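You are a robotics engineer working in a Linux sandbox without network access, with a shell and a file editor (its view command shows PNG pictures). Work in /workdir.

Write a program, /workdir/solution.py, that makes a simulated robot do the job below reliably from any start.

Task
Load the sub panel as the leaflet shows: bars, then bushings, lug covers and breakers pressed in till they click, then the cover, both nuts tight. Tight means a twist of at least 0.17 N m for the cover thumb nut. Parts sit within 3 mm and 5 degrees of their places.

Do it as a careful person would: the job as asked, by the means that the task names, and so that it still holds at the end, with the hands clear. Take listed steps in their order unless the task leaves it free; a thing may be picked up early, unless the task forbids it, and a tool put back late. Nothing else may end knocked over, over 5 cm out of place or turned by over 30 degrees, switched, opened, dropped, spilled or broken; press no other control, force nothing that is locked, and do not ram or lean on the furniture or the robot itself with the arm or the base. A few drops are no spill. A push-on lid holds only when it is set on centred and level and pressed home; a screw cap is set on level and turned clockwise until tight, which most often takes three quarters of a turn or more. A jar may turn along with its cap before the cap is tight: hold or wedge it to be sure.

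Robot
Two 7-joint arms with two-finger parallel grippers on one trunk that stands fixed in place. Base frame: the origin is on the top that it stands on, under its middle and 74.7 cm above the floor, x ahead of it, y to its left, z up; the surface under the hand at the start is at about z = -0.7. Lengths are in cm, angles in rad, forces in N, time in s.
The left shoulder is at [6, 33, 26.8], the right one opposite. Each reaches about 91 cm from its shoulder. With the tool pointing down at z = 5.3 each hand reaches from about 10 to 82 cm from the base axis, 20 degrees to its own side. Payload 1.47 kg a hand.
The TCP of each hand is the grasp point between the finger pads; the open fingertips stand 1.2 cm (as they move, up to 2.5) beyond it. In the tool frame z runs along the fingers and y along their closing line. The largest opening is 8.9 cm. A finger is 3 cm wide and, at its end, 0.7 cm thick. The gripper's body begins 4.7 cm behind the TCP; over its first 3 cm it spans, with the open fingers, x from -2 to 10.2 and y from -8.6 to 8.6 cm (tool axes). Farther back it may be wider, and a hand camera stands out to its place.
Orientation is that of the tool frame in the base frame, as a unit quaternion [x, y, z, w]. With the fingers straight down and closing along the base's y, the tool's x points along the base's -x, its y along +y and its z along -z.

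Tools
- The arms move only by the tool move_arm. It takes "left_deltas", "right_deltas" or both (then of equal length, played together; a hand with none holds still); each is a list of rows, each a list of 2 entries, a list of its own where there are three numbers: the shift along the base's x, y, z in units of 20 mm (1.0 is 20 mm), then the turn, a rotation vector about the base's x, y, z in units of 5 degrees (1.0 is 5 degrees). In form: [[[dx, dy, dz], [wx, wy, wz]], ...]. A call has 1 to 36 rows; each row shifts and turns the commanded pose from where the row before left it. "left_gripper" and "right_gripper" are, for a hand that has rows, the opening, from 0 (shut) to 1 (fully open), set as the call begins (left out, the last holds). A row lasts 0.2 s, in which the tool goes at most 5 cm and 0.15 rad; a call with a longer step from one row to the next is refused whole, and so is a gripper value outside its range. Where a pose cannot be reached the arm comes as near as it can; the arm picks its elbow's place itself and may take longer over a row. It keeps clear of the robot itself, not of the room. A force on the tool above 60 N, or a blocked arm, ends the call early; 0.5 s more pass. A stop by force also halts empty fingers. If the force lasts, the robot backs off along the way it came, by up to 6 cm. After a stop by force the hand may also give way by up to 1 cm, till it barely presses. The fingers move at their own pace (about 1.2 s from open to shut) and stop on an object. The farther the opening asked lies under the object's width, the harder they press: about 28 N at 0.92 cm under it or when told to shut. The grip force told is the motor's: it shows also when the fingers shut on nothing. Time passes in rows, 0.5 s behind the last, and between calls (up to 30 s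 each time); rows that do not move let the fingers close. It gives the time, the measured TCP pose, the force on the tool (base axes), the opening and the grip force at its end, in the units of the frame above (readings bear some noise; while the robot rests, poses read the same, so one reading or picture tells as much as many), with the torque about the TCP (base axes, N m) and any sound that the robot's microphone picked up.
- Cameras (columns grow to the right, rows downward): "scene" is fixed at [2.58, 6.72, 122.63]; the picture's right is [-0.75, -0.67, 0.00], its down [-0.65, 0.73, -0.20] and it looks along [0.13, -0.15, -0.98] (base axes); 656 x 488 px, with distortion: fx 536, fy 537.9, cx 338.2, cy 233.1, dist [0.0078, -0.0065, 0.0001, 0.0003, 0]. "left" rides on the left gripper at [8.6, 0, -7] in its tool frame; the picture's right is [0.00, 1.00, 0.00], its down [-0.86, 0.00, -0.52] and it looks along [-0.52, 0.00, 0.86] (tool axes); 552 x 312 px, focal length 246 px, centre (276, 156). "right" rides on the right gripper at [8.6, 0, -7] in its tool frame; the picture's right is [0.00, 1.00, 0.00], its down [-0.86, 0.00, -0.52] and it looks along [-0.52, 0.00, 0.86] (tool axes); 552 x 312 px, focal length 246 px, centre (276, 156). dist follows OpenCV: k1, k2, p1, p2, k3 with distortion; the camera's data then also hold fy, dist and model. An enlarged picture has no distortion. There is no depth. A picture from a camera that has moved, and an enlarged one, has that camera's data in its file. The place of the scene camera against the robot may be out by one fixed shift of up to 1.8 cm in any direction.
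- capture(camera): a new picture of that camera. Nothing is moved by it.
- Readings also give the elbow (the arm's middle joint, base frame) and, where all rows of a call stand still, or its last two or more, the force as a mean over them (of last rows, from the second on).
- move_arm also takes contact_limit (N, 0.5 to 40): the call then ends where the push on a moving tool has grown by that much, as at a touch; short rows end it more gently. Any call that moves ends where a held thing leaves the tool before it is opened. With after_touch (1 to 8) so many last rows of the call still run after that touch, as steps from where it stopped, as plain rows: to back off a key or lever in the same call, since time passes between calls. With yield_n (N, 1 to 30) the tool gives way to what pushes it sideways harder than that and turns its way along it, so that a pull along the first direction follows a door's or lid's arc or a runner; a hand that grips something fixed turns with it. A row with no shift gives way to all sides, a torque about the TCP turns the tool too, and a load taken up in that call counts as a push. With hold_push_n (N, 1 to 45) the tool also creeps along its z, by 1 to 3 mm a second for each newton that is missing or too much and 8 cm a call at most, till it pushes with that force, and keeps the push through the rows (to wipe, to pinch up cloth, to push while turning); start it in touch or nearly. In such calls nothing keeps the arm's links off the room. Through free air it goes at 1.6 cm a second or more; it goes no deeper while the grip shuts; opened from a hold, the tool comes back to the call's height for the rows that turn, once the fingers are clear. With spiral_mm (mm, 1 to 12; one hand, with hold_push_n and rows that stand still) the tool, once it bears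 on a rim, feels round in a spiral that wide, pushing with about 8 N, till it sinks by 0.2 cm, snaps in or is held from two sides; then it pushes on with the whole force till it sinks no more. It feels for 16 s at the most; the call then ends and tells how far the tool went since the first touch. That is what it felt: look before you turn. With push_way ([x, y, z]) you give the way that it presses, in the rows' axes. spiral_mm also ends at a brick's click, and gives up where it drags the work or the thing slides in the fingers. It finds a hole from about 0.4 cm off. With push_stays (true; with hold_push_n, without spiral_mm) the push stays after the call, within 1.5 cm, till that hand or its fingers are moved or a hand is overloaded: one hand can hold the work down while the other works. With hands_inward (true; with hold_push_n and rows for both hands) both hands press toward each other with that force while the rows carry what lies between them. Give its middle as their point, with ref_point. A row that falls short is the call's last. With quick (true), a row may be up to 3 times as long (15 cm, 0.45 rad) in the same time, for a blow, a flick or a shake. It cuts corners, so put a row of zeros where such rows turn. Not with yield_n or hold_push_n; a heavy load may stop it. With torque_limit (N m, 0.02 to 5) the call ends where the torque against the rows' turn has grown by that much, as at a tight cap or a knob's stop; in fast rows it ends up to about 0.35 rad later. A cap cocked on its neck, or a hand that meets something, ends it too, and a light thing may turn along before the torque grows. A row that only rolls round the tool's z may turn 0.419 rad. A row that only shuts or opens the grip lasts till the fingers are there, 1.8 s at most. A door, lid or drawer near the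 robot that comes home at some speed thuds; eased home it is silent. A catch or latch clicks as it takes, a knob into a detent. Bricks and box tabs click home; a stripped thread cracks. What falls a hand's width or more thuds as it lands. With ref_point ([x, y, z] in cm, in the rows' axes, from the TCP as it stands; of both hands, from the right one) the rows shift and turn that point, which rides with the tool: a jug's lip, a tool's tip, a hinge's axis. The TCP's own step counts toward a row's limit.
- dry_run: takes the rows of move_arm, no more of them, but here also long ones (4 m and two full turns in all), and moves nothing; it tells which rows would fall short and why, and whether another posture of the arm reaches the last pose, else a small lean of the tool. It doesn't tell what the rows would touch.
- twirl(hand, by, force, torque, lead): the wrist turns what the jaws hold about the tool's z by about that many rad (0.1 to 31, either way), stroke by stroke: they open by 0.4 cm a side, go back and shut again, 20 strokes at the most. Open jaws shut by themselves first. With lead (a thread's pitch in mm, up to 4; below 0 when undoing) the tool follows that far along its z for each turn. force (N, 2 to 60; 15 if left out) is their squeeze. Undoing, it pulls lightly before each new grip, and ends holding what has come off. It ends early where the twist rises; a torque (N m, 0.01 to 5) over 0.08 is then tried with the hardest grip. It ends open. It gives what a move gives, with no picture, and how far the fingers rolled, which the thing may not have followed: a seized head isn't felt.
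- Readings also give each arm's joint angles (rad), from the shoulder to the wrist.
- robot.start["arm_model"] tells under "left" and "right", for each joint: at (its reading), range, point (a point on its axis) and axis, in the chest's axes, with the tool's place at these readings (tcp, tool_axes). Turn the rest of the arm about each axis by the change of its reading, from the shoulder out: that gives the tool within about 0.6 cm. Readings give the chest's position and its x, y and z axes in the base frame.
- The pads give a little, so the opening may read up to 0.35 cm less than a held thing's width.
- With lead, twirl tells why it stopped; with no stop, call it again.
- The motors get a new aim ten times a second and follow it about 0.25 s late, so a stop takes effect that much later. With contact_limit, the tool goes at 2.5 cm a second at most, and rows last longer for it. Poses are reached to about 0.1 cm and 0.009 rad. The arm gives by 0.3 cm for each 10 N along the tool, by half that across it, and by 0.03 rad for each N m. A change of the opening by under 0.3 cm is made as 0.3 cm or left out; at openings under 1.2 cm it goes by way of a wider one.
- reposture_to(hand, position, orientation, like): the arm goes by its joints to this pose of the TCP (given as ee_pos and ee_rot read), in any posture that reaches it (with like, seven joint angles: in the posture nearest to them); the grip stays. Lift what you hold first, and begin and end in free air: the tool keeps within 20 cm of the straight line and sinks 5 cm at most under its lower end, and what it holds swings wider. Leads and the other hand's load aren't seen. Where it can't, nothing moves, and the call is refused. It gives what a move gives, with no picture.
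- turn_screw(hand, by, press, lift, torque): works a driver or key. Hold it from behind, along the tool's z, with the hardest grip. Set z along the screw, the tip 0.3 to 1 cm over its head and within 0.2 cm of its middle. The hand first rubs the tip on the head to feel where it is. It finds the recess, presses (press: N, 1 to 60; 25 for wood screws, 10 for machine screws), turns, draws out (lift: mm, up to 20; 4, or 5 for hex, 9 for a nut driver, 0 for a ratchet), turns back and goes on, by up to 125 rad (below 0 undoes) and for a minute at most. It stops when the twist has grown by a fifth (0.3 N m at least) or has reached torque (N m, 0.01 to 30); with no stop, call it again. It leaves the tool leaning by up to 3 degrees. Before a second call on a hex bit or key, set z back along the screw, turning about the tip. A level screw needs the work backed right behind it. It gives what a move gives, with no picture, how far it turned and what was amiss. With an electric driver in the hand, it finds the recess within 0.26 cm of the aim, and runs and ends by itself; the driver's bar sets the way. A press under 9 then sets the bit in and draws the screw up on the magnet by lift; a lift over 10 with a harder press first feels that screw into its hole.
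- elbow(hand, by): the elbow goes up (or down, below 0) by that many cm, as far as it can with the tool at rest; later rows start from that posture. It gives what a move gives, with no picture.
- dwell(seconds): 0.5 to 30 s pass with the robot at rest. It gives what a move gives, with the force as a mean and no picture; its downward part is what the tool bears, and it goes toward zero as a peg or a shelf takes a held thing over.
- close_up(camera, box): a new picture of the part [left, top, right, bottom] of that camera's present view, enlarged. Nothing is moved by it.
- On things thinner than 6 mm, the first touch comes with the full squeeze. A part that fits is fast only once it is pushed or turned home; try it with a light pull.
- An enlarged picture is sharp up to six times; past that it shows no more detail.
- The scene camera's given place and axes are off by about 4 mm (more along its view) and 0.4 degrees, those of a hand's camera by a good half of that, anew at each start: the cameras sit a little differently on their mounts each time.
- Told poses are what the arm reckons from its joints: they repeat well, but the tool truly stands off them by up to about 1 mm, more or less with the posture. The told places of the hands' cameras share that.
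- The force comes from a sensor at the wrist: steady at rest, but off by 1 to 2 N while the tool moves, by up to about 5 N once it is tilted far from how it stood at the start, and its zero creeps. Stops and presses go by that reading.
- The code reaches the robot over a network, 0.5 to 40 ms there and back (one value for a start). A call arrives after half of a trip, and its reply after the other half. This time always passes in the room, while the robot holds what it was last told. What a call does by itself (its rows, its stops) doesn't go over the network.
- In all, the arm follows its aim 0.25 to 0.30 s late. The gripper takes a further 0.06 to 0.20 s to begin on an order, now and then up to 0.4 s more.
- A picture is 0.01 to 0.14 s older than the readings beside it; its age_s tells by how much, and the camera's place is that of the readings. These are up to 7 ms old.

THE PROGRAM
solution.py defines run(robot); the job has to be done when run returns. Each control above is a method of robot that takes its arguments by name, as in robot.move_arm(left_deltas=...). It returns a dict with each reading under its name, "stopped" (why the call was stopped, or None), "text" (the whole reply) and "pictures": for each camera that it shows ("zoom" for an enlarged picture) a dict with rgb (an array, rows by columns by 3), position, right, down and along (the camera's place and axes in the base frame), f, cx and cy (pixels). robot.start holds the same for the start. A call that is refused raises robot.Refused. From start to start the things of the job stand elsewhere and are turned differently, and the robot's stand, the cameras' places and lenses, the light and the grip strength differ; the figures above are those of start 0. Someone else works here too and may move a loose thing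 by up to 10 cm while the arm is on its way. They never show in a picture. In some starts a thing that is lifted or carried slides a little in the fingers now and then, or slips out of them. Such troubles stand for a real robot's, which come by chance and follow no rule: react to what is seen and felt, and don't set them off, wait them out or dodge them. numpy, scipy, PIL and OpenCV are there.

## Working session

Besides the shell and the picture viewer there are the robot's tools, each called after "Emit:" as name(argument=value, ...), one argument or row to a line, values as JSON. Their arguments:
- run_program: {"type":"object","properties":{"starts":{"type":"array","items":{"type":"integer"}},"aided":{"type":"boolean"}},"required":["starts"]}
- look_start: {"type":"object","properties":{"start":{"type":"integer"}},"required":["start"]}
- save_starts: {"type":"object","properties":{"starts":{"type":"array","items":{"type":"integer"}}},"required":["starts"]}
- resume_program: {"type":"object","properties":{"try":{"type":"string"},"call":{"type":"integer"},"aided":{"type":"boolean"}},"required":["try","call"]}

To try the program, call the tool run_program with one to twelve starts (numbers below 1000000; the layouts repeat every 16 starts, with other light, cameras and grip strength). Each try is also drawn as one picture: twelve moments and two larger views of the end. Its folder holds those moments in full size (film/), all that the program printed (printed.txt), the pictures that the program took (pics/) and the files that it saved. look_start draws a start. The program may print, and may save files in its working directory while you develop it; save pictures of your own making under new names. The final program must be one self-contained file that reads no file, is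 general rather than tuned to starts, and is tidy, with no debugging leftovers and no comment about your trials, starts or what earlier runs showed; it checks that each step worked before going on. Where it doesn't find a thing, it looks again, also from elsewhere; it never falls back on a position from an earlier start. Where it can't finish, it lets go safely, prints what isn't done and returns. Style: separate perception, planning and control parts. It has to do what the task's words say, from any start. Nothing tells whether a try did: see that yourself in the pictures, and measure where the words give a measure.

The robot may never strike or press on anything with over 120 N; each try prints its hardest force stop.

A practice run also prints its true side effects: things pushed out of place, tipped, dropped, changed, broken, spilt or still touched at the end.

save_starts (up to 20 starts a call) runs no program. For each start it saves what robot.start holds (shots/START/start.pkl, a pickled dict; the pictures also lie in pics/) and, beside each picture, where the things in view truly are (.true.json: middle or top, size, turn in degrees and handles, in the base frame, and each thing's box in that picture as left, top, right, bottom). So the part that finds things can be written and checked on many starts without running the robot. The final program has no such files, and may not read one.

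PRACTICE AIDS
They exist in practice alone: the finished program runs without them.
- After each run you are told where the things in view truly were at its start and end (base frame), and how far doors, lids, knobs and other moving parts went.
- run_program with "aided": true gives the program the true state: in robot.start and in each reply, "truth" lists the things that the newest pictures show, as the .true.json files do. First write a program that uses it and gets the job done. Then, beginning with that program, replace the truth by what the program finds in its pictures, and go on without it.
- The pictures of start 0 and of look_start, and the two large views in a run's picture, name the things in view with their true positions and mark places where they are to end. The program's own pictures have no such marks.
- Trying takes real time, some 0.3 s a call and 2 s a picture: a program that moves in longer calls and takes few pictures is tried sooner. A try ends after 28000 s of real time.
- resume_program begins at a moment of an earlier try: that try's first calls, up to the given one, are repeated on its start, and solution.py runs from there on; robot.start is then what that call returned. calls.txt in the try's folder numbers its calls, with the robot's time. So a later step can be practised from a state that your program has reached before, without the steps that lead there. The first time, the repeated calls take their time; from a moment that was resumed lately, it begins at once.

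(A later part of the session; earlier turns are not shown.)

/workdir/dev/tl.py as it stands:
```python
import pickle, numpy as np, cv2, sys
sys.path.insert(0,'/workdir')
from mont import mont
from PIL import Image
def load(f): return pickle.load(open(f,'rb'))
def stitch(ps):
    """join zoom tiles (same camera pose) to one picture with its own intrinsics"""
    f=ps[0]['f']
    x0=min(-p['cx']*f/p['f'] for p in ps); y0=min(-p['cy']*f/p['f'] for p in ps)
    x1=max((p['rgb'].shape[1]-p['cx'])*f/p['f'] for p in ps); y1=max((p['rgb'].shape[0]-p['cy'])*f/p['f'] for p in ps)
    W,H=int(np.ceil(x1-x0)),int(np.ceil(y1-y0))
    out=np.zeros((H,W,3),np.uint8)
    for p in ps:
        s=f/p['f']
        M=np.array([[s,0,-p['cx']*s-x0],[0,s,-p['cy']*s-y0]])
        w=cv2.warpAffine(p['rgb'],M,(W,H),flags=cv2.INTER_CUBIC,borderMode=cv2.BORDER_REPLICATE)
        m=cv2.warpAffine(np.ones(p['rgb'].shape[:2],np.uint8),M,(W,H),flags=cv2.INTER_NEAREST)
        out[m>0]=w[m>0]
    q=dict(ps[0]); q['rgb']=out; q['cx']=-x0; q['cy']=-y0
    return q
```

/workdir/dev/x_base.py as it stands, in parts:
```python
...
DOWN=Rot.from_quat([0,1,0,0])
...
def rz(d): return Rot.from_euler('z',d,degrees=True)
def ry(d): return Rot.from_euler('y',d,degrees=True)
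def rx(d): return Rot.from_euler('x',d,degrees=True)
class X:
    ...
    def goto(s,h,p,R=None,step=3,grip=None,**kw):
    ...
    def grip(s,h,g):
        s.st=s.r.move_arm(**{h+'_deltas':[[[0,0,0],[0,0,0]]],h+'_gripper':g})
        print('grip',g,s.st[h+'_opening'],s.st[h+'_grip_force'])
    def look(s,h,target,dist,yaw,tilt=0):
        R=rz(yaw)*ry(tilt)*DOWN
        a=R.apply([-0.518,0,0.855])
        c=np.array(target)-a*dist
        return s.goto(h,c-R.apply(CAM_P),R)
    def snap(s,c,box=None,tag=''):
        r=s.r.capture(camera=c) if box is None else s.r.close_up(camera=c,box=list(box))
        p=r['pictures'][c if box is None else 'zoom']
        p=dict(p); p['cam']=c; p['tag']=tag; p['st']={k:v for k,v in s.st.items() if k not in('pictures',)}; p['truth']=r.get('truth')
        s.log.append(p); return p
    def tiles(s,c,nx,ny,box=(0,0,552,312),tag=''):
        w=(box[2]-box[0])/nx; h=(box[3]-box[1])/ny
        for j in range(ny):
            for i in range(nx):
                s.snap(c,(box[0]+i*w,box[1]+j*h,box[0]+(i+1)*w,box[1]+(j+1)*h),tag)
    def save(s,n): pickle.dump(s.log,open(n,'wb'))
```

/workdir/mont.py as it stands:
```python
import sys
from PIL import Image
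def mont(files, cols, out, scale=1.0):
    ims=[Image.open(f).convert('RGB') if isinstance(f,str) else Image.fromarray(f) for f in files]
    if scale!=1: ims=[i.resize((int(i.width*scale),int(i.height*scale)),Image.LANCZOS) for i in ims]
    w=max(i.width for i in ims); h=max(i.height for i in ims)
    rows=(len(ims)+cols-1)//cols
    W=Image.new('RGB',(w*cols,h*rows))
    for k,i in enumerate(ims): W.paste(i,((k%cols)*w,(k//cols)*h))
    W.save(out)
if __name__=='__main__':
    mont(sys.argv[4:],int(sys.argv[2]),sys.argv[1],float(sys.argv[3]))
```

View /tmp/v0.png

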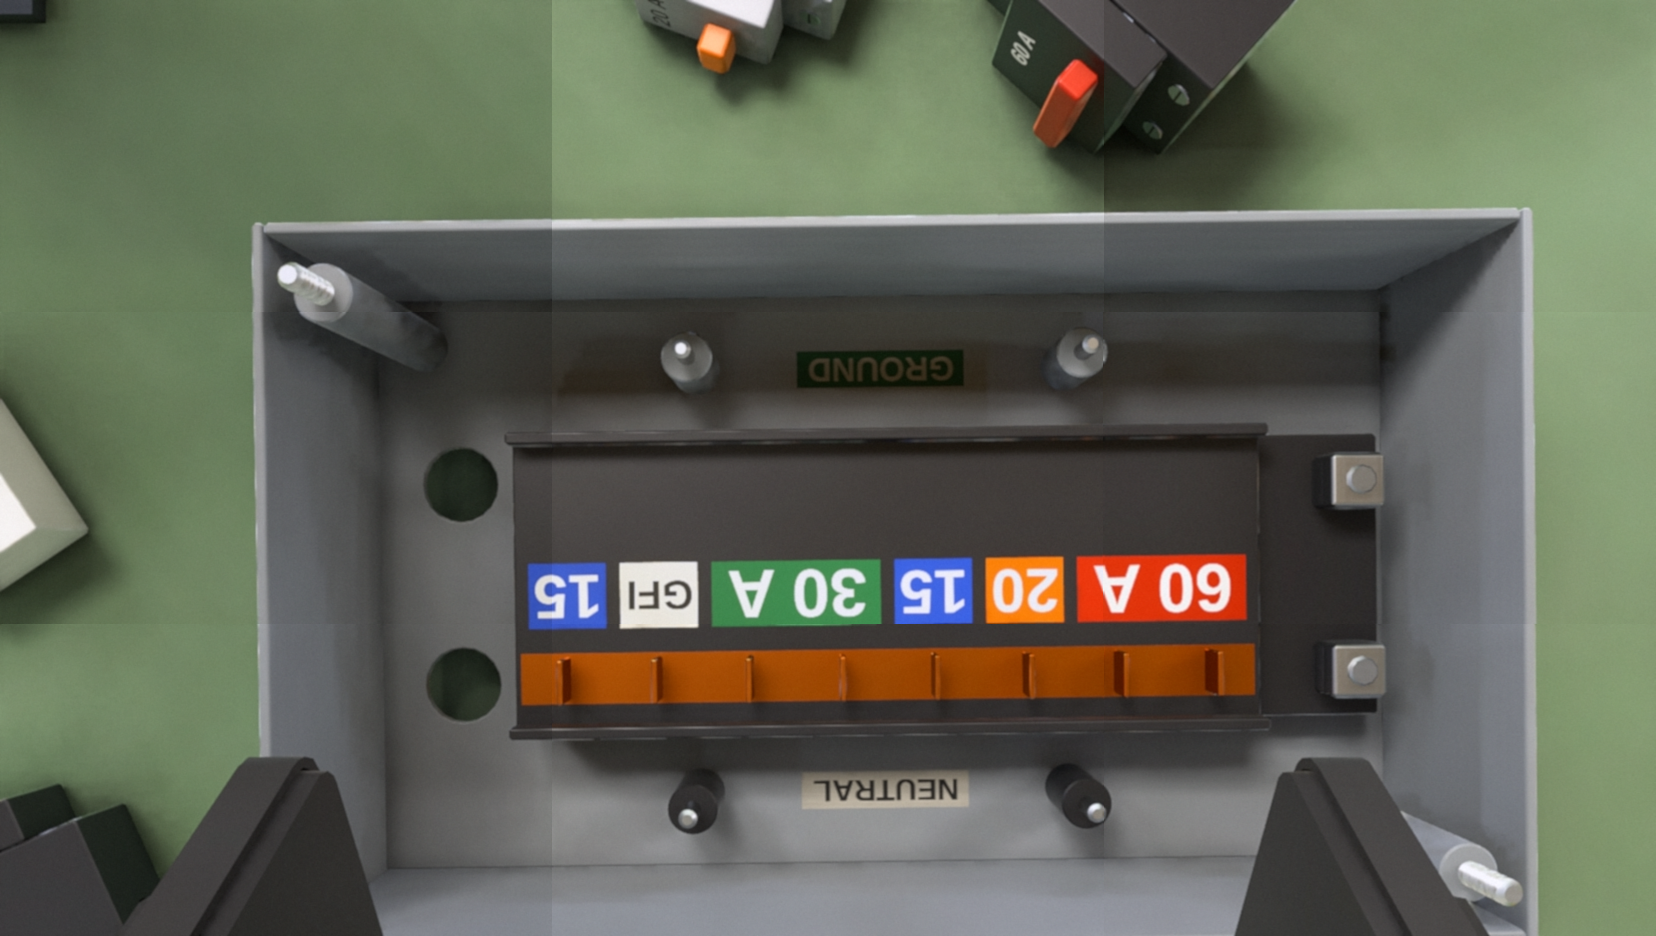

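View /tmp/v1.png

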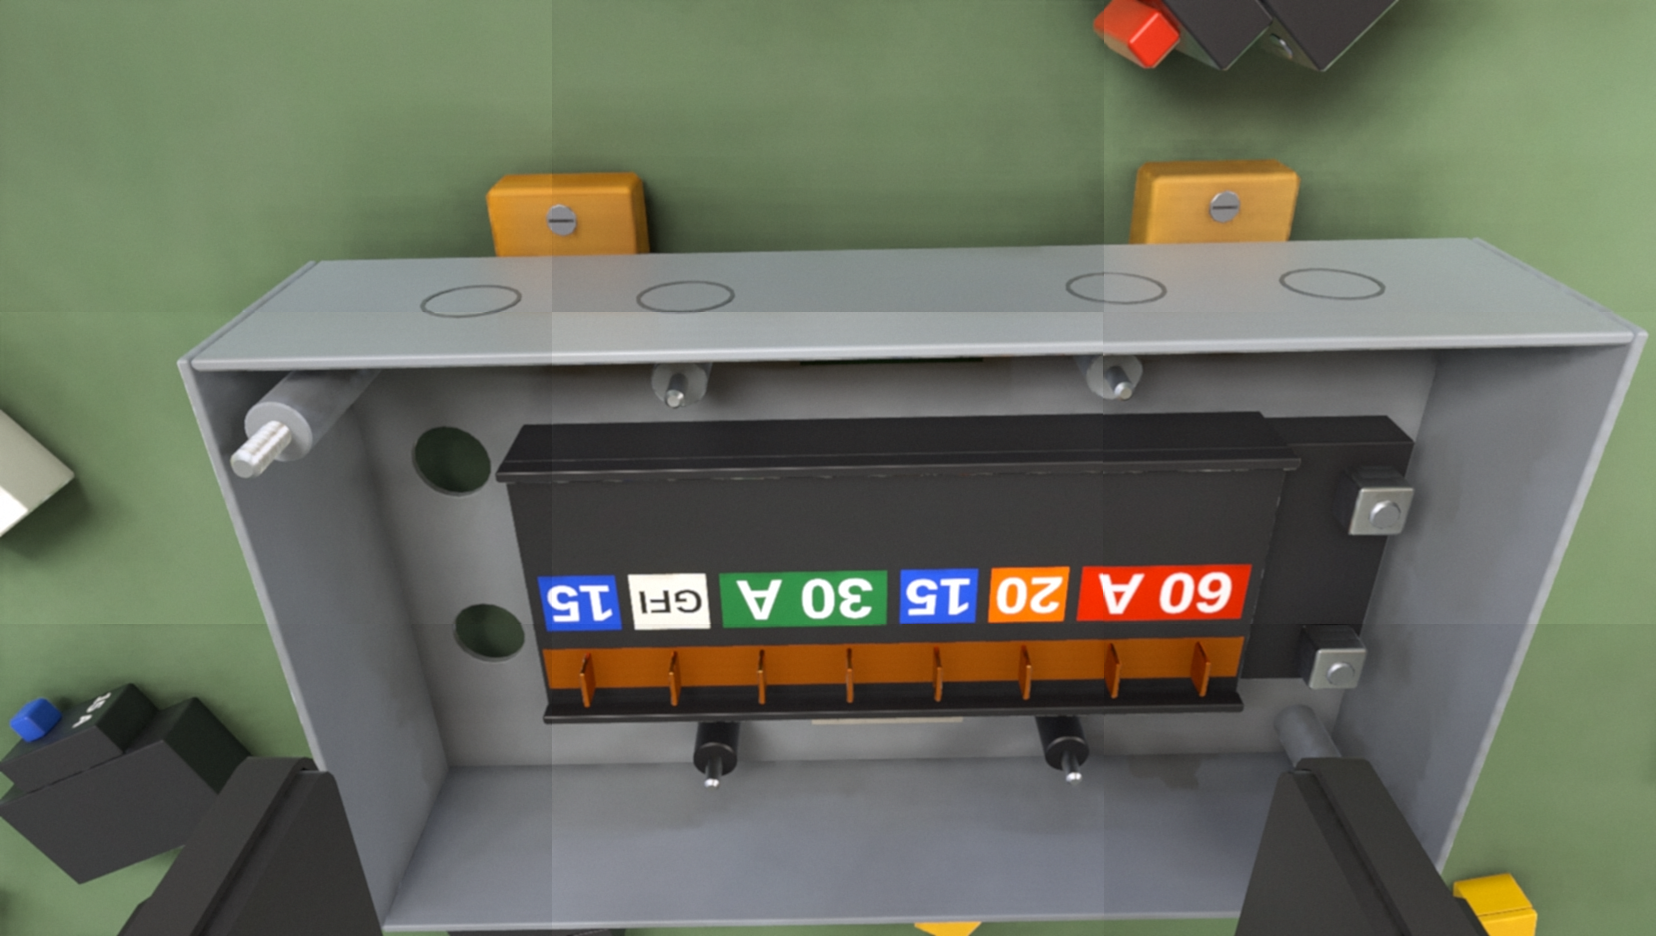

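View /tmp/v4.png

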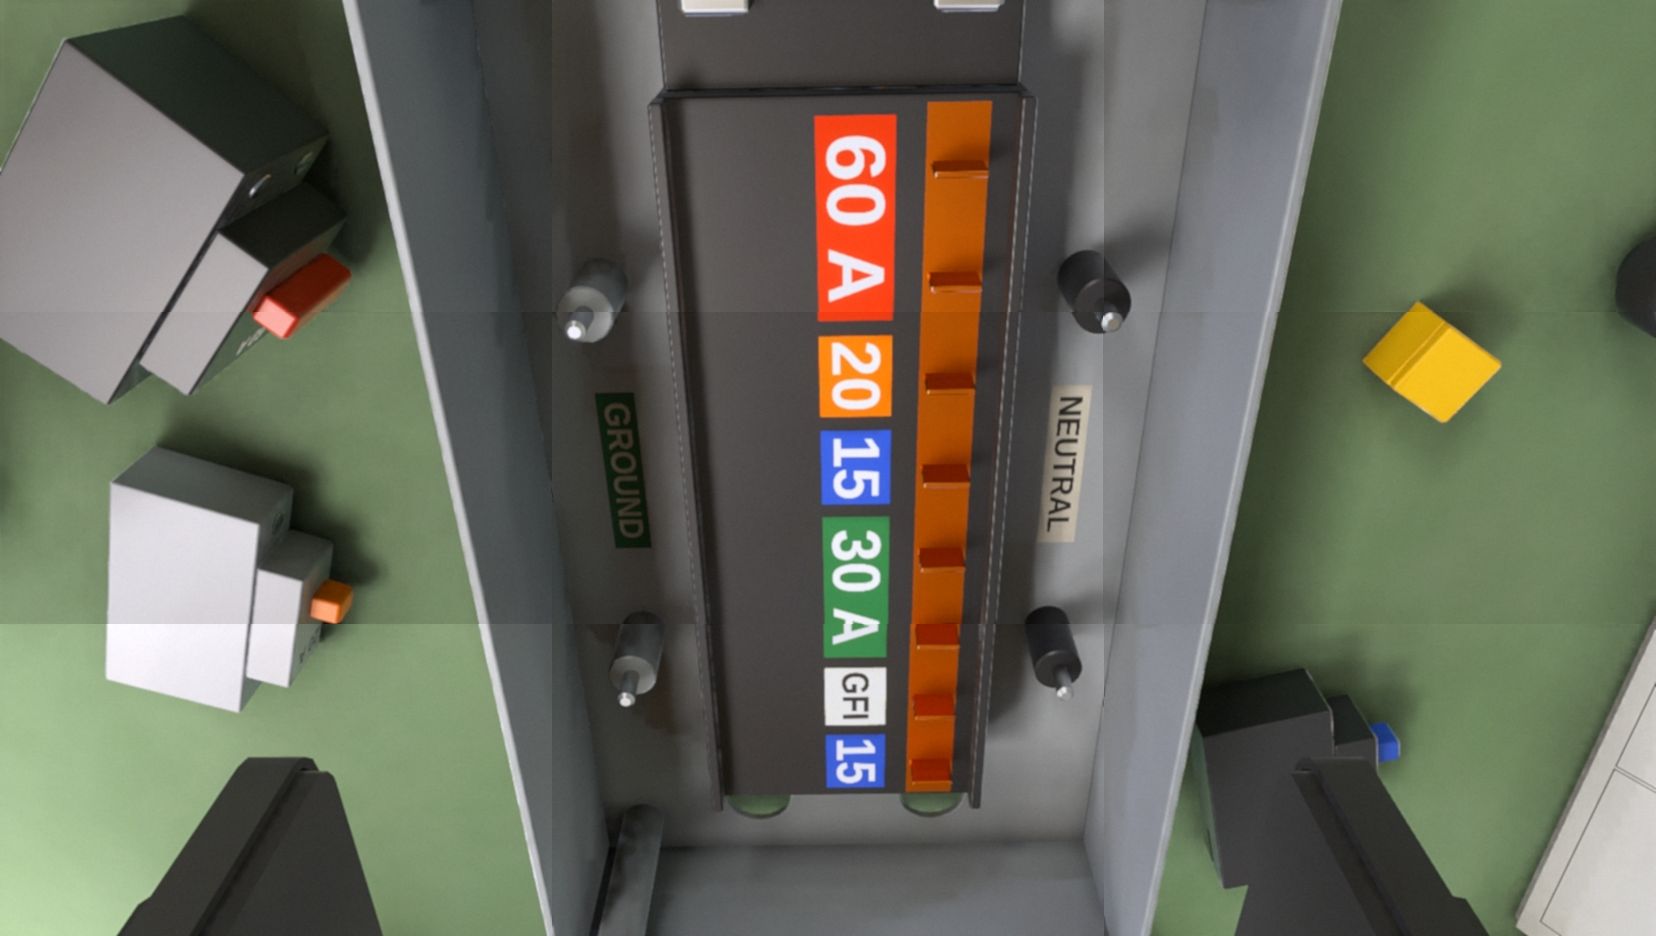

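View /tmp/v5.png

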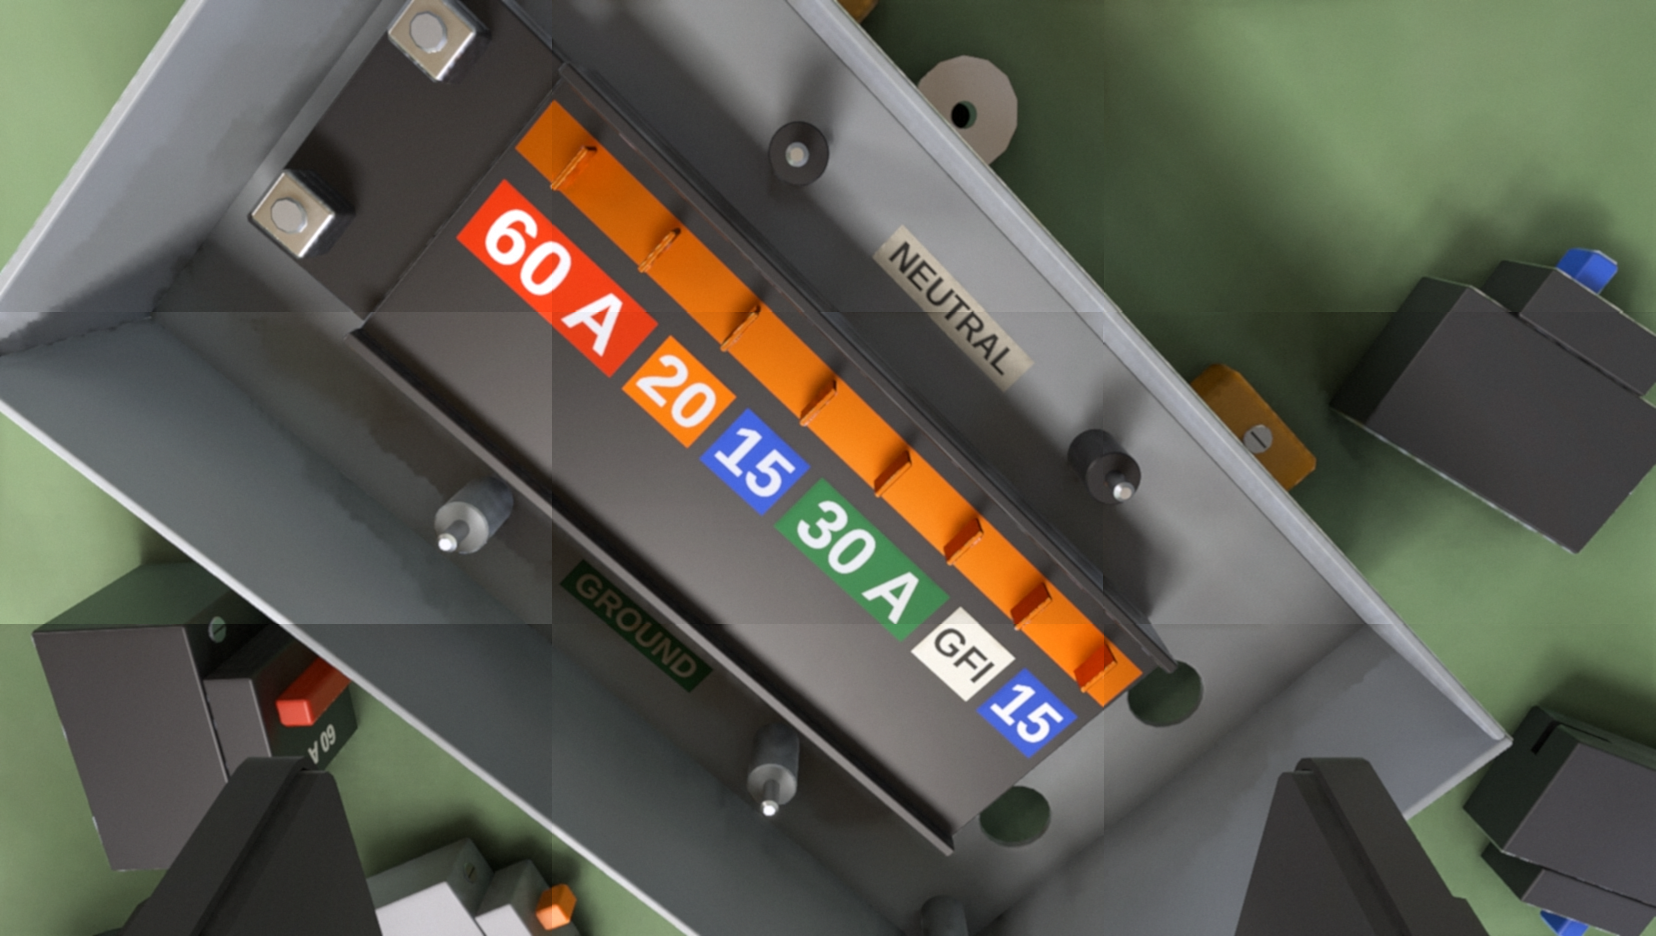

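```bash
cd /workdir/dev; cat > tri1.py <<'EOF'
from tl import *
from scipy.optimize import least_squares
from scipy.spatial.transform import Rotation as Rot
V=load('V1.pkl')
P={
'red_nl':{0:(1246,554),1:(1251,564),4:(814,115),5:(457,237)},
'red_fl':{0:(1246,620),1:(1243,618),4:(897,114),5:(505,179)},
'red_nr':{0:(1077,556),1:(1083,566),4:(817.5,321),5:(612,377)},
'red_fr':{0:(1078,622),1:(1079,620),4:(893,320),5:(658,323)},
'b2_nr':{0:(527,563),1:(538,576),4:(826,788),5:(1028,759)},
'b2_fr':{0:(528,629),1:(547,630),4:(884,787),5:(1077,717)},
'pinG_r':{0:(682,349),1:(675,399),4:(627,700),5:(769,808)},
'pinG_l':{0:(1090,344),1:(1123,392),4:(574,330),5:(446,543)},
'pinN_r':{0:(687,818),1:(712,783),4:(1064,692),5:(1123,492)},
'pinN_l':{0:(1096,812),1:(1074,777),4:(1110,321),5:(796,154)},
'postG_r':{0:(686,356),1:(678,381),4:(633,673),5:(772,783)},
'postG_l':{0:(1082,351),1:(1115,375),4:(586,314),5:(460,528)},
'postN_r':{0:(692,808),1:(715,755),4:(1057,667),5:(1115,478)},
'postN_l':{0:(1087,804),1:(1066,750),4:(1103,308),5:(799,152)},
'hole_n':{0:(460,484),1:(451,460),5:(1015,816)},
'hole_f':{0:(463,684),1:(489,632),5:(1165,694)},
'lugtop_n':{0:(1362,479),1:(1385,514),5:(288,215)},
'lugtop_f':{0:(1363,670),1:(1341,673),5:(428,33)},
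'lug_n_nr':{0:(1331,453),1:(1357,487),5:(303,259)},
'lug_n_fl':{0:(1384,505),1:(1404,535),5:(283,170)},
'stud_n':{0:(290,275),1:(245,463)},
'post_n':{0:(322,292),1:(277,428)},
'rim_nr':{0:(252,224),1:(179,361)},
'rim_nl':{0:(1531,208),1:(1646,332)},
'floor_fr':{0:(386,868),1:(449,767),4:(1084,841),5:(1362,627)},
'floor_nl':{0:(1381,290),5:(152,315)},
'rail_nr':{0:(506,434),1:(497,469),4:(716,810),5:(949,853)},
'rail_fr':{0:(510,739),1:(544,722),4:(979,808),5:(1177,667)},
'rail_nl':{0:(1267,425),1:(1300,459),4:(650,106),5:(347,337)},
'rail_fl':{0:(1269,728),1:(1243,711),4:(1036,98),5:(566,63)},
'bus_nr':{0:(521,654),1:(545,649),4:(906,791),5:(1104,706)},
'bus_fl':{0:(1255,694),1:(1238,675),4:(992,100),5:(555,100)},
'bus_nl':{0:(1255,644),1:(1243,637),4:(928,101),5:(514,147)},
'stab1_n':{0:(1220,650),1:(1208,654),4:(934,173),5:(554,188)},
'stab8_n':{0:(560,659),1:(583,668),4:(910,780),5:(1089,691)},
'rim_fr':{5:(1512,742),1:(383,931)},
}
names=list(P)
def proj(v,X,c):
    R=np.array([v['right'],v['down'],v['along']])
    x=Rot.from_rotvec(c[3:6]).apply(R@(X-v['position'])+c[:3])
    return np.array([v['cx'],v['cy']])+v['f']*x[:2]/x[2]-0.5
def res(z):
    r=[]
    for i,n in enumerate(names):
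        for k,uv in P[n].items(): r+=list(proj(V[k],z[6+3*i:9+3*i],z[:6])-uv)
    return np.r_[r,z[:3]/0.3,z[3:6]/0.005]
z=least_squares(res,np.r_[np.zeros(6),np.tile([31,-2,3.],len(names))],loss='soft_l1').x
print(z[:3],np.degrees(z[3:6]),np.abs(res(z)).mean())
X={n:z[6+3*i:9+3*i] for i,n in enumerate(names)}
o=(X['pinG_r']+X['pinG_l']+X['pinN_r']+X['pinN_l'])/4
u=X['pinG_r']+X['pinN_r']-X['pinG_l']-X['pinN_l']; u[2]=0; u/=np.linalg.norm(u); v=np.cross([0,0,1],u)
o=(X['rim_nl']+X['rim_fr'])/2
print(o,u)
for n in names:
    d=X[n]-o
    e=np.mean([np.abs(proj(V[k],X[n],z[:6])-uv).mean() for k,uv in P[n].items()])
    print(f'{n:10s} {d@u:7.2f} {d@v:7.2f} {X[n][2]+0.6:6.2f}  e{e:.1f}')
EOF
python3 tri1.py
```

```text
[-0.0838731  -0.05620896 -0.3839566 ] [ 0.40666461 -0.07853044  0.56990102] 0.721463423376106
[31.5957236   0.12240648  8.21100986] [ 0.02418573 -0.99970748  0.        ]
red_nl       -9.83   -0.56   4.43  e0.3
red_fl       -9.82    1.26   4.45  e0.8
red_nr       -5.13   -0.57   4.42  e0.7
red_fr       -5.15    1.25   4.47  e0.9
b2_nr        10.04   -0.59   4.52  e0.6
b2_fr        10.04    1.23   4.52  e0.6
pinG_r        5.58   -6.24   5.52  e0.7
pinG_l       -5.36   -6.25   5.50  e0.6
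pinN_r        5.59    6.29   5.49  e0.8
pinN_l       -5.39    6.30   5.47  e0.9
postG_r       5.62   -6.25   4.30  e0.4
postG_l      -5.37   -6.23   4.42  e0.7
postN_r       5.66    6.33   4.22  e0.7
postN_l      -5.38    6.35   4.27  e1.0
hole_n       12.72   -2.97   1.94  e0.2
hole_f       12.68    3.01   2.04  e0.3
lugtop_n    -12.68   -2.57   5.26  e0.5
lugtop_f    -12.65    2.61   5.32  e0.5
lug_n_nr    -11.95   -3.25   5.00  e0.6
lug_n_fl    -13.33   -1.87   5.19  e1.0
stud_n       13.70   -7.10  10.32  e0.0
post_n       13.73   -7.11   8.66  e0.0
rim_nr       15.30   -8.71   8.76  e0.2
rim_nl      -15.07   -8.74   8.69  e0.0
floor_fr     14.98    8.44   2.23  e1.2
floor_nl    -14.75   -8.34   2.13  e1.0
rail_nr      10.49   -4.10   4.89  e0.9
rail_fr      10.45    4.17   5.08  e0.5
rail_nl     -10.21   -4.06   4.98  e1.3
rail_fl     -10.21    4.18   5.08  e0.8
bus_nr       10.28    1.94   4.48  e0.6
bus_fl      -10.06    3.34   4.41  e0.7
bus_nl      -10.07    1.94   4.43  e0.4
stab1_n      -8.77    2.03   5.26  e1.3
stab8_n       9.01    2.00   5.35  e1.6
rim_fr       15.07    8.74   8.93  e1.0
```

```bash
cd /workdir/dev; python3 -c "
import json,collections
S=collections.defaultdict(set)
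for s in range(16):
    for c in ['scene','left','right']:
        for t in json.load(open(f'../shots/{s}/pics/000_{c}.true.json'))['things']: S[t['name']].add((tuple(t['size']),t['tilt']))
for k,v in S.items(): print(k,v)
"
cat > x2.py <<'EOF'
def run(robot):
    x=X(robot)
    x.goto('left',[36,16,26],DOWN)
    x.goto('right',[36,-20,30],rz(-45)*DOWN)
    x.goto('left',[36,16,26],rz(90)*DOWN)
    x.goto('right',[36,-20,30],DOWN)
    x.st=robot.reposture_to(hand='right',position=[36,-15,30],orientation=list((rz(90)*ry(-40)*DOWN).as_quat()))
    print(x.st['text'])
    x.look('right',[36,16,30],32,90,-59)
    box=(176,76,376,236)
    for g in (1,0.6,0.33,0.12,0):
        x.grip('left',g)
        x.tiles('right',1,2,(186,56,366,256),tag=f'front{g}')
    x.goto('left',[36,16,26],DOWN)
    for g in (0,1):
        x.grip('left',g)
        x.tiles('right',1,2,(166,36,386,276),tag=f'side{g}')
    for g in (1,0.6,0.33,0.12,0):
        x.grip('left',g)
        x.snap('left',tag=f'own{g}')
    x.save('x2.pkl')
EOF
cat x_base.py x2.py > ../solution.py
```

```text
silver neutral bar {((14.0, 1.1, 1.6), 0)}
copper ground bar {((14.0, 1.1, 1.6), 0)}
gray panel cover {((31.0, 18.0, 2.6), 4), ((31.0, 18.0, 2.6), 5), ((31.0, 18.0, 2.6), 0), ((31.0, 18.0, 2.6), 6)}
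black double breaker {((5.0, 7.6, 6.6), 90)}
gray single breaker {((2.5, 7.6, 6.6), 90)}
black single breaker {((2.5, 7.6, 6.6), 0), ((2.5, 7.6, 6.6), 90)}
gray double breaker {((5.0, 7.6, 6.6), 90)}
white single breaker {((2.5, 7.6, 6.6), 90)}
black cable bushing {((2.9, 2.9, 2.3), 0)}
yellow lug cover {((2.1, 2.1, 2.1), 0)}
cover thumb nut {((2.7, 2.7, 1.5), 0)}
leaflet {((42.0, 19.3, 26.5), 0)}
panel cover rest {((10.0, 22.0, 1.4), 0), ((10.0, 22.0, 1.4), 180)}
```

Emit:
run_program(
  starts=[4],
)

```text
start 4: the program ran to its end; ended at 33 s after 38 calls; force stops 0; side effects: none; picture: runs/004_start4/film.png
truly, at the start (base frame, cm): silver neutral bar middle [33.1, -47.7, 0.2], turned 152.0 degrees; copper ground bar middle [53.5, -38.9, 0.2], turned -28.0 degrees; gray panel cover middle [31.2, 44.5, 2.1], turned 99.0 degrees; black double breaker middle [15.0, 6.6, 1.9], turned -15.0 degrees; gray single breaker middle [12.5, -4.8, 0.7], turned 9.0 degrees; black single breaker middle [47.8, -12.5, 0.7], turned 44.0 degrees; gray double breaker middle [57.8, -27.8, 1.9], turned -46.0 degrees; white single breaker middle [28.8, -29.9, 0.7], turned -28.0 degrees; black single breaker middle [41.1, -27.1, 0.7], turned -128.0 degrees; black cable bushing middle [43.6, 16.6, 0.6], turned -4.0 degrees; yellow lug cover middle [48.2, 2.8, 0.5], turned -122.0 degrees; cover thumb nut middle [47.2, 34.2, 0.2], turned -25.0 degrees; black cable bushing middle [54.2, 5.1, 0.6], turned -23.0 degrees; yellow lug cover middle [49.3, 24.2, 0.5], turned -166.0 degrees; leaflet middle [68.2, -0.2, 12.7], turned -90.0 degrees
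truly, at the end (base frame, cm): silver neutral bar middle [33.1, -47.7, 0.2], turned 152.0 degrees; copper ground bar middle [53.5, -38.9, 0.2], turned -28.0 degrees; gray panel cover middle [31.2, 44.5, 2.1], turned 99.0 degrees; black double breaker middle [15.0, 6.6, 1.9], turned -15.0 degrees; gray single breaker middle [12.5, -4.8, 0.7], turned 9.0 degrees; black single breaker middle [47.8, -12.5, 0.7], turned 44.0 degrees; gray double breaker middle [57.8, -27.8, 1.9], turned -46.0 degrees; white single breaker middle [28.8, -29.9, 0.7], turned -28.0 degrees; black single breaker middle [41.1, -27.1, 0.7], turned -128.0 degrees; black cable bushing middle [43.6, 16.6, 0.6], turned -4.0 degrees; yellow lug cover middle [48.2, 2.8, 0.5], turned -122.0 degrees; cover thumb nut middle [47.2, 34.2, 0.2], turned -25.0 degrees; black cable bushing middle [54.2, 5.1, 0.6], turned -23.0 degrees; yellow lug cover middle [49.3, 24.2, 0.5], turned -166.0 degrees; panel cover rest middle [32.1, 39.9, 0.1], turned -85.0 degrees; leaflet middle [68.2, -0.2, 12.7], turned -90.0 degrees
goto left [36 16 26] err [0.   0.03 0.02] [0.   0.11 0.  ] None [0.791, -0.459, -0.237, 2.375, -0.11, 1.218, -2.525] F [-0.1, 0.5, -0.1] open 8.87 0.0
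goto right [ 36 -20  30] err [-0.03 -0.01 -0.08] [-0.19 -0.17 -0.18] None [0.934, -0.579, -0.405, 2.316, -0.225, 1.372, -1.719] F [-0.1, 0.3, 0.2] open 8.87 0.1
goto left [36 16 26] err [ 0.01 -0.04 -0.04] [0.   0.16 0.16] None [0.499, -0.443, 0.014, 2.375, 0.007, 1.211, -1.058] F [0.1, 0.1, 0.1] open 8.87 0.0
goto right [ 36 -20  30] err [0.02 0.03 0.05] [ 0.    0.34 -0.11] None [1.134, -0.628, -0.552, 2.299, -0.312, 1.41, -2.414] F [0.1, -0.2, 0.2] open 8.87 0.0
time: 13.7
left_ee_pos: [36.0, 15.96, 25.96]
left_ee_rot: [0.707, -0.707, -0.001, 0.001]
left_wrist_force: [0.2, 0.1, 0.2]
left_wrist_torque: [-0.02, 0.02, 0.01]
left_opening: 8.87
left_grip_force: 0.2
left_joint angles: [0.501, -0.443, 0.012, 2.375, 0.007, 1.211, -1.061]
left_elbow: [-0.89, 36.68, 55.48]
right_ee_pos: [35.96, -15.02, 30.01]
right_ee_rot: [-0.664, 0.664, 0.243, 0.243]
right_wrist_force: [-0.1, 0.0, 0.1]
right_wrist_torque: [0.0, -0.01, -0.01]
right_opening: 8.87
right_grip_force: 0.0
right_joint angles: [-0.281, -0.63, 0.309, 2.496, 0.902, 1.389, 1.302]
right_elbow: [-6.31, -27.8, 53.4]
chest position: [0.03, -0.01, 26.79]
chest axes: [[1.0, 0.0, 0.0], [0.0, 1.0, 0.0], [0.0, 0.0, 1.0]]
goto right [36.   -5.56 33.65] err [ 0.02  0.01 -0.03] [-0.39  0.24  0.23] None [-0.147, -0.581, 0.346, 2.51, 1.274, 1.323, 1.279] F [-0.1, -0.2, -0.1] open 8.87 0.0
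grip 1 8.87 0.1
grip 0.6 5.28 0.1
grip 0.33 2.87 0.1
grip 0.12 1.07 0.0
grip 0 0.0 22.8
goto left [36 16 26] err [-0.02  0.05  0.  ] [-0.11  0.   -0.11] None [0.782, -0.461, -0.229, 2.377, -0.106, 1.216, -2.531] F [-0.1, 0.4, 0.3] open 0.0 22.2
grip 0 0.0 22.8
grip 1 8.87 0.1
grip 1 8.87 0.1
grip 0.6 5.28 0.1
grip 0.33 2.87 0.0
grip 0.12 1.07 0.1
grip 0 0.0 22.7
```

```bash
cd /workdir/dev; cat >> tl.py <<'EOF'
from scipy.spatial.transform import Rotation as Rot
def proj(v,X):
    R=np.array([v['right'],v['down'],v['along']])
    x=(np.asarray(X,float)-v['position'])@R.T
    return np.array([v['cx'],v['cy']])+v['f']*x[...,:2]/x[...,2:]-0.5
def rectify(v,o,a,b,ra,rb,s=40,grid=True):
    A,B=np.meshgrid(np.arange(ra[0],ra[1],1/s),np.arange(rb[0],rb[1],1/s))
    uv=proj(v,o+A[...,None]*a+B[...,None]*b).astype(np.float32)
    im=cv2.remap(v['rgb'],uv[...,0],uv[...,1],cv2.INTER_CUBIC)
    if grid:
        g=im.copy()
        for x in range(int(np.ceil(ra[0])),int(ra[1])+1):
            X=int(round((x-ra[0])*s)); cv2.line(g,(X,0),(X,im.shape[0]),(0,255,255) if x else (255,0,0),1); cv2.putText(im,str(x),(X+2,12),0,0.4,(255,0,0),1)
        for y in range(int(np.ceil(rb[0])),int(rb[1])+1):
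            Y=int(round((y-rb[0])*s)); cv2.line(g,(0,Y),(im.shape[1],Y),(0,255,255) if y else (255,0,0),1); cv2.putText(im,str(y),(2,Y-2),0,0.4,(255,0,0),1)
        im=cv2.addWeighted(im,0.7,g,0.3,0)
    return im
EOF
python3 -c "
from tl import *
L=load('/workdir/runs/004_start4/x2.pkl')
ims=[]
for k in range(7):
    q=stitch(L[2*k:2*k+2]); st=q['st']; R=Rot.from_quat(st['left_ee_rot']).as_matrix(); p=np.array(st['left_ee_pos'])
    if k<5: ims.append(rectify(q,p,R[:,1],R[:,2],(-9.5,9.5),(-14,3.5),34))
    else: ims.append(rectify(q,p,R[:,0],R[:,2],(-7,12),(-18,3.5),34))
mont(ims[:5],3,'/tmp/m1.png'); mont(ims[5:],2,'/tmp/m2.png')
mont([l['rgb'] for l in L[14:]],3,'/tmp/m3.png')
"
```

```text
(no output)
```

View /tmp/m1.png

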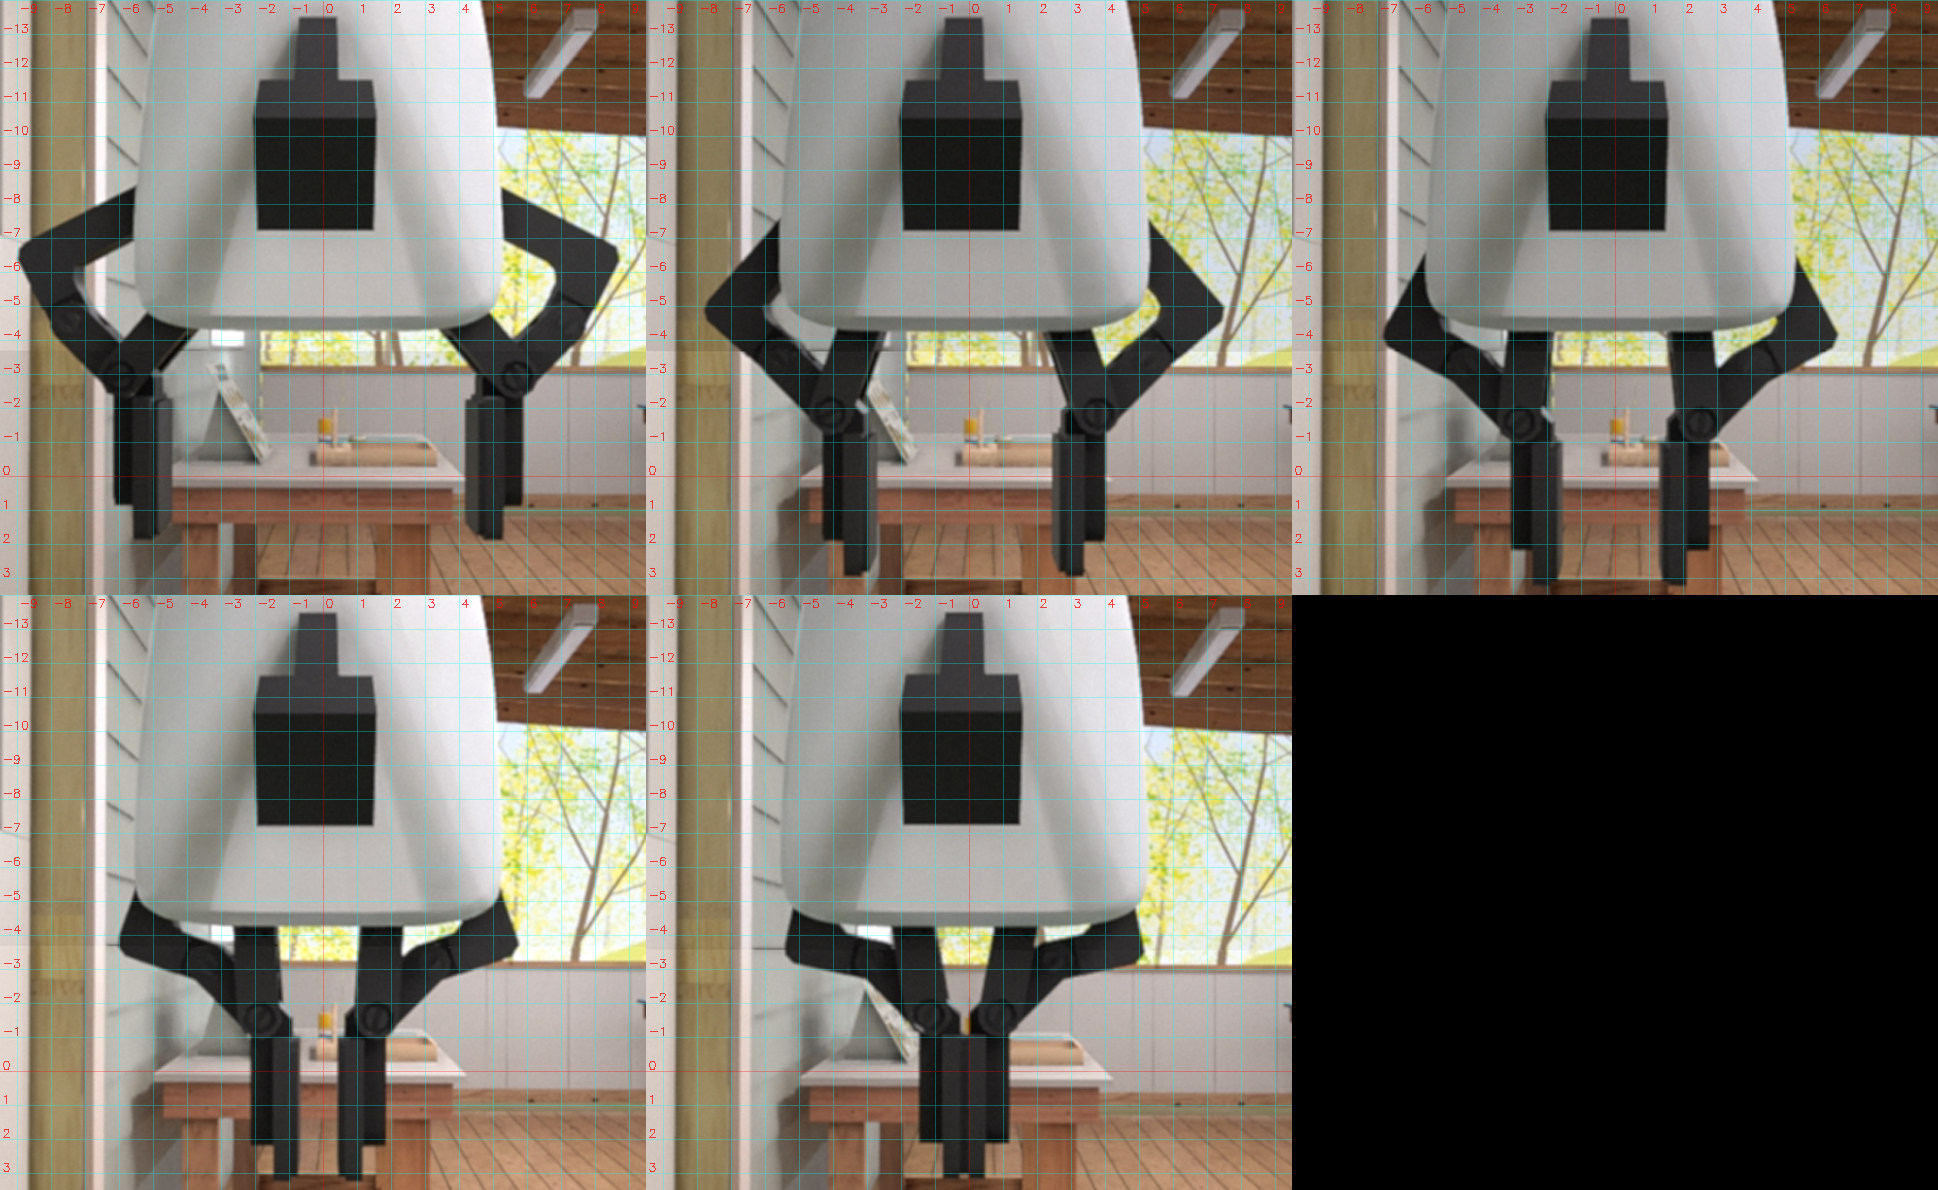

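View /tmp/m2.png

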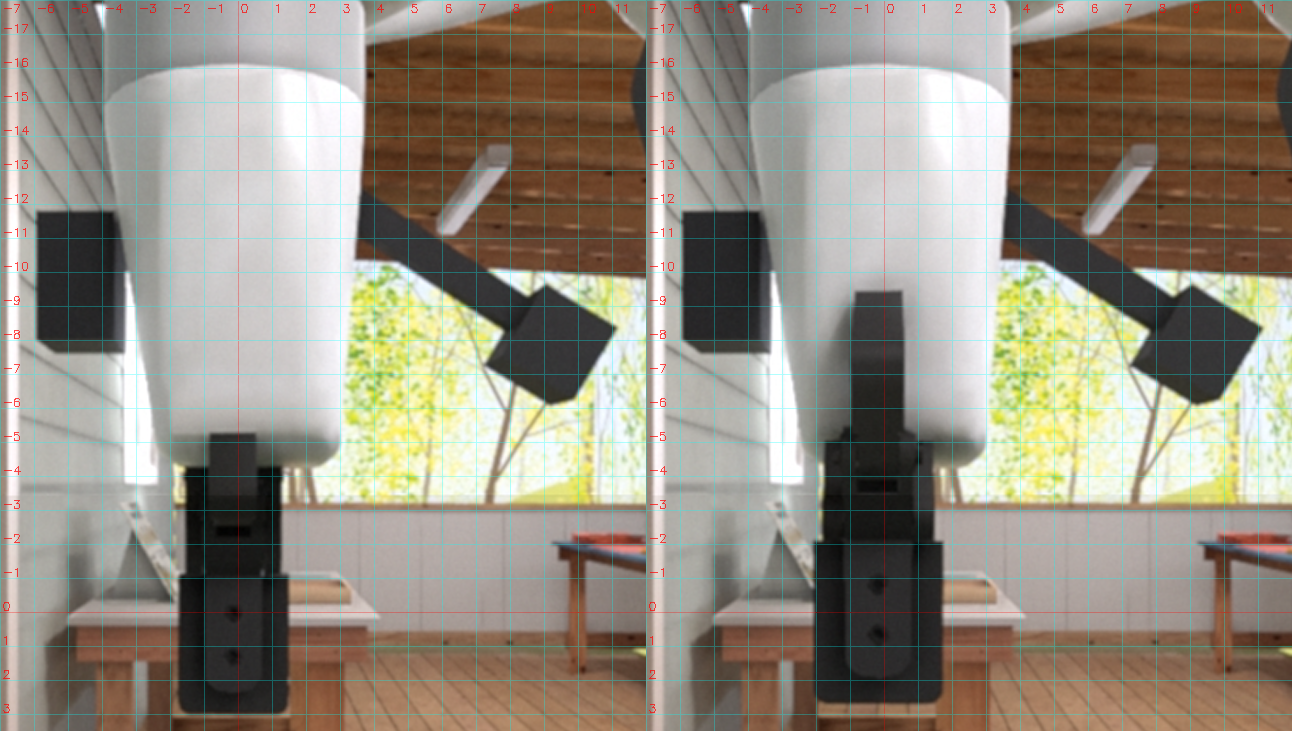

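View /tmp/m3.png

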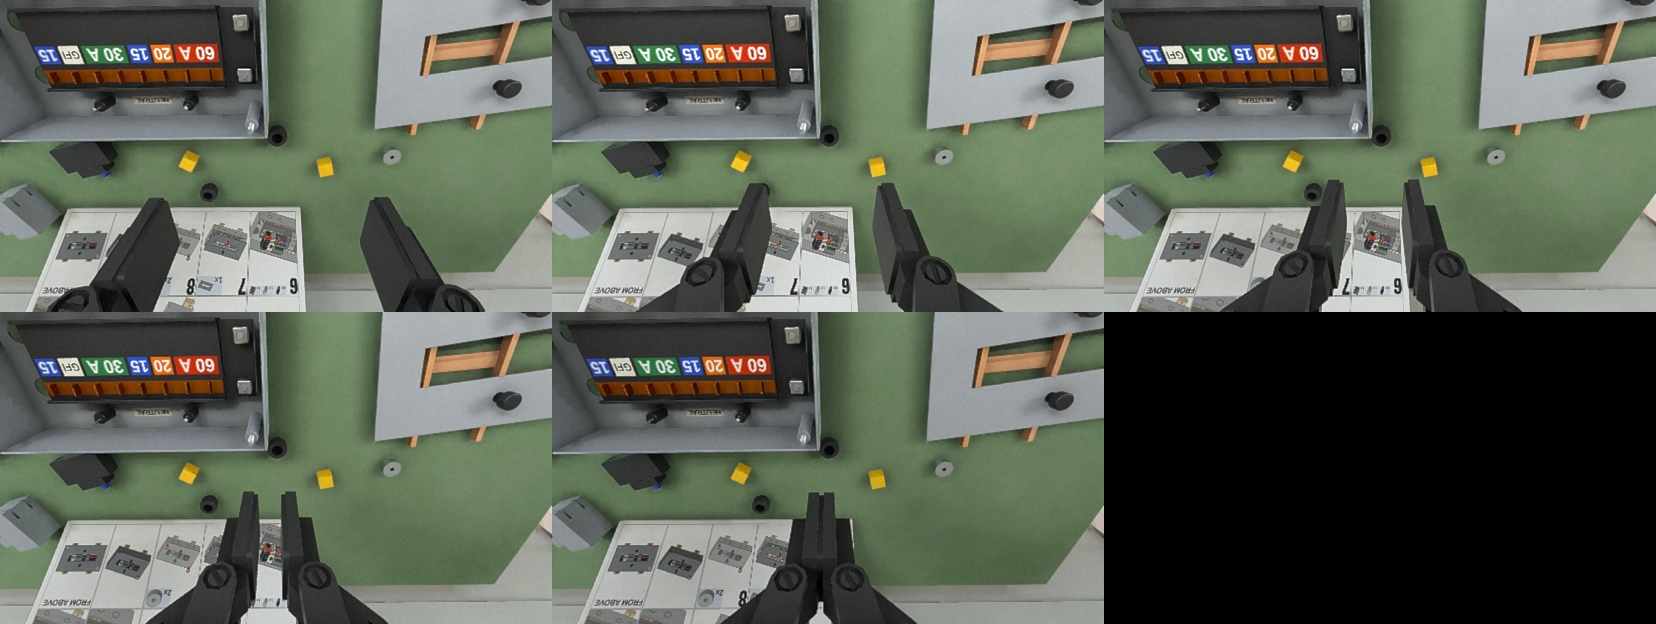

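```bash
cd /workdir/dev; cat >> x_base.py <<'EOF'
def tip(w): return 1.2+np.sqrt(5.5**2-(w/2-0.89)**2)-4.204
EOF
cat > x3.py <<'EOF'
def run(robot):
    x=X(robot)
    x.goto('right',[36,-20,30],DOWN)
    x.st=robot.reposture_to(hand='right',position=[36,-15,30],orientation=list((rz(90)*ry(-40)*DOWN).as_quat()))
    x.look('right',[36,16,24],20,90,-59)
    for name,p,yaw,w,h in (('bush',[54.2,5.1],0,2.9,1.3),('lug',[49.3,24.2],14,2.1,0.9),('nut',[47.2,34.2],0,2.7,0.6)):
        R=rz(yaw)*DOWN
        x.goto('left',[p[0]-3,p[1],16],R,grip=(w+1.5)/8.88)
        x.goto('left',p+[6],R)
        x.snap('left',(184,70,368,174),tag=name+'top')
        z=-0.6+h+tip(w)
        x.goto('left',p+[z],R)
        x.grip('left',0)
        x.goto('left',p+[z+8],R)
        x.snap('left',(184,130,368,234),tag=name+'held')
        x.goto('left',[42,18,26],R)
        x.goto('left',[36,16,26],rz(90)*DOWN)
        x.snap('right',(226,128,326,184),tag=name+'side')
        x.goto('left',[36,17.5,25.5],rx(-50)*rz(90)*DOWN)
        x.snap('right',(226,128,326,184),tag=name+'below')
        x.goto('left',[42,18,26],R)
        x.goto('left',p+[z+8],R)
        x.goto('left',p+[z+0.05],R)
        x.grip('left',(w+1.5)/8.88)
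        x.goto('left',p+[z+8],R)
    x.save('x3.pkl')
EOF
cat x_base.py x3.py > ../solution.py
```

```text
(no output)
```

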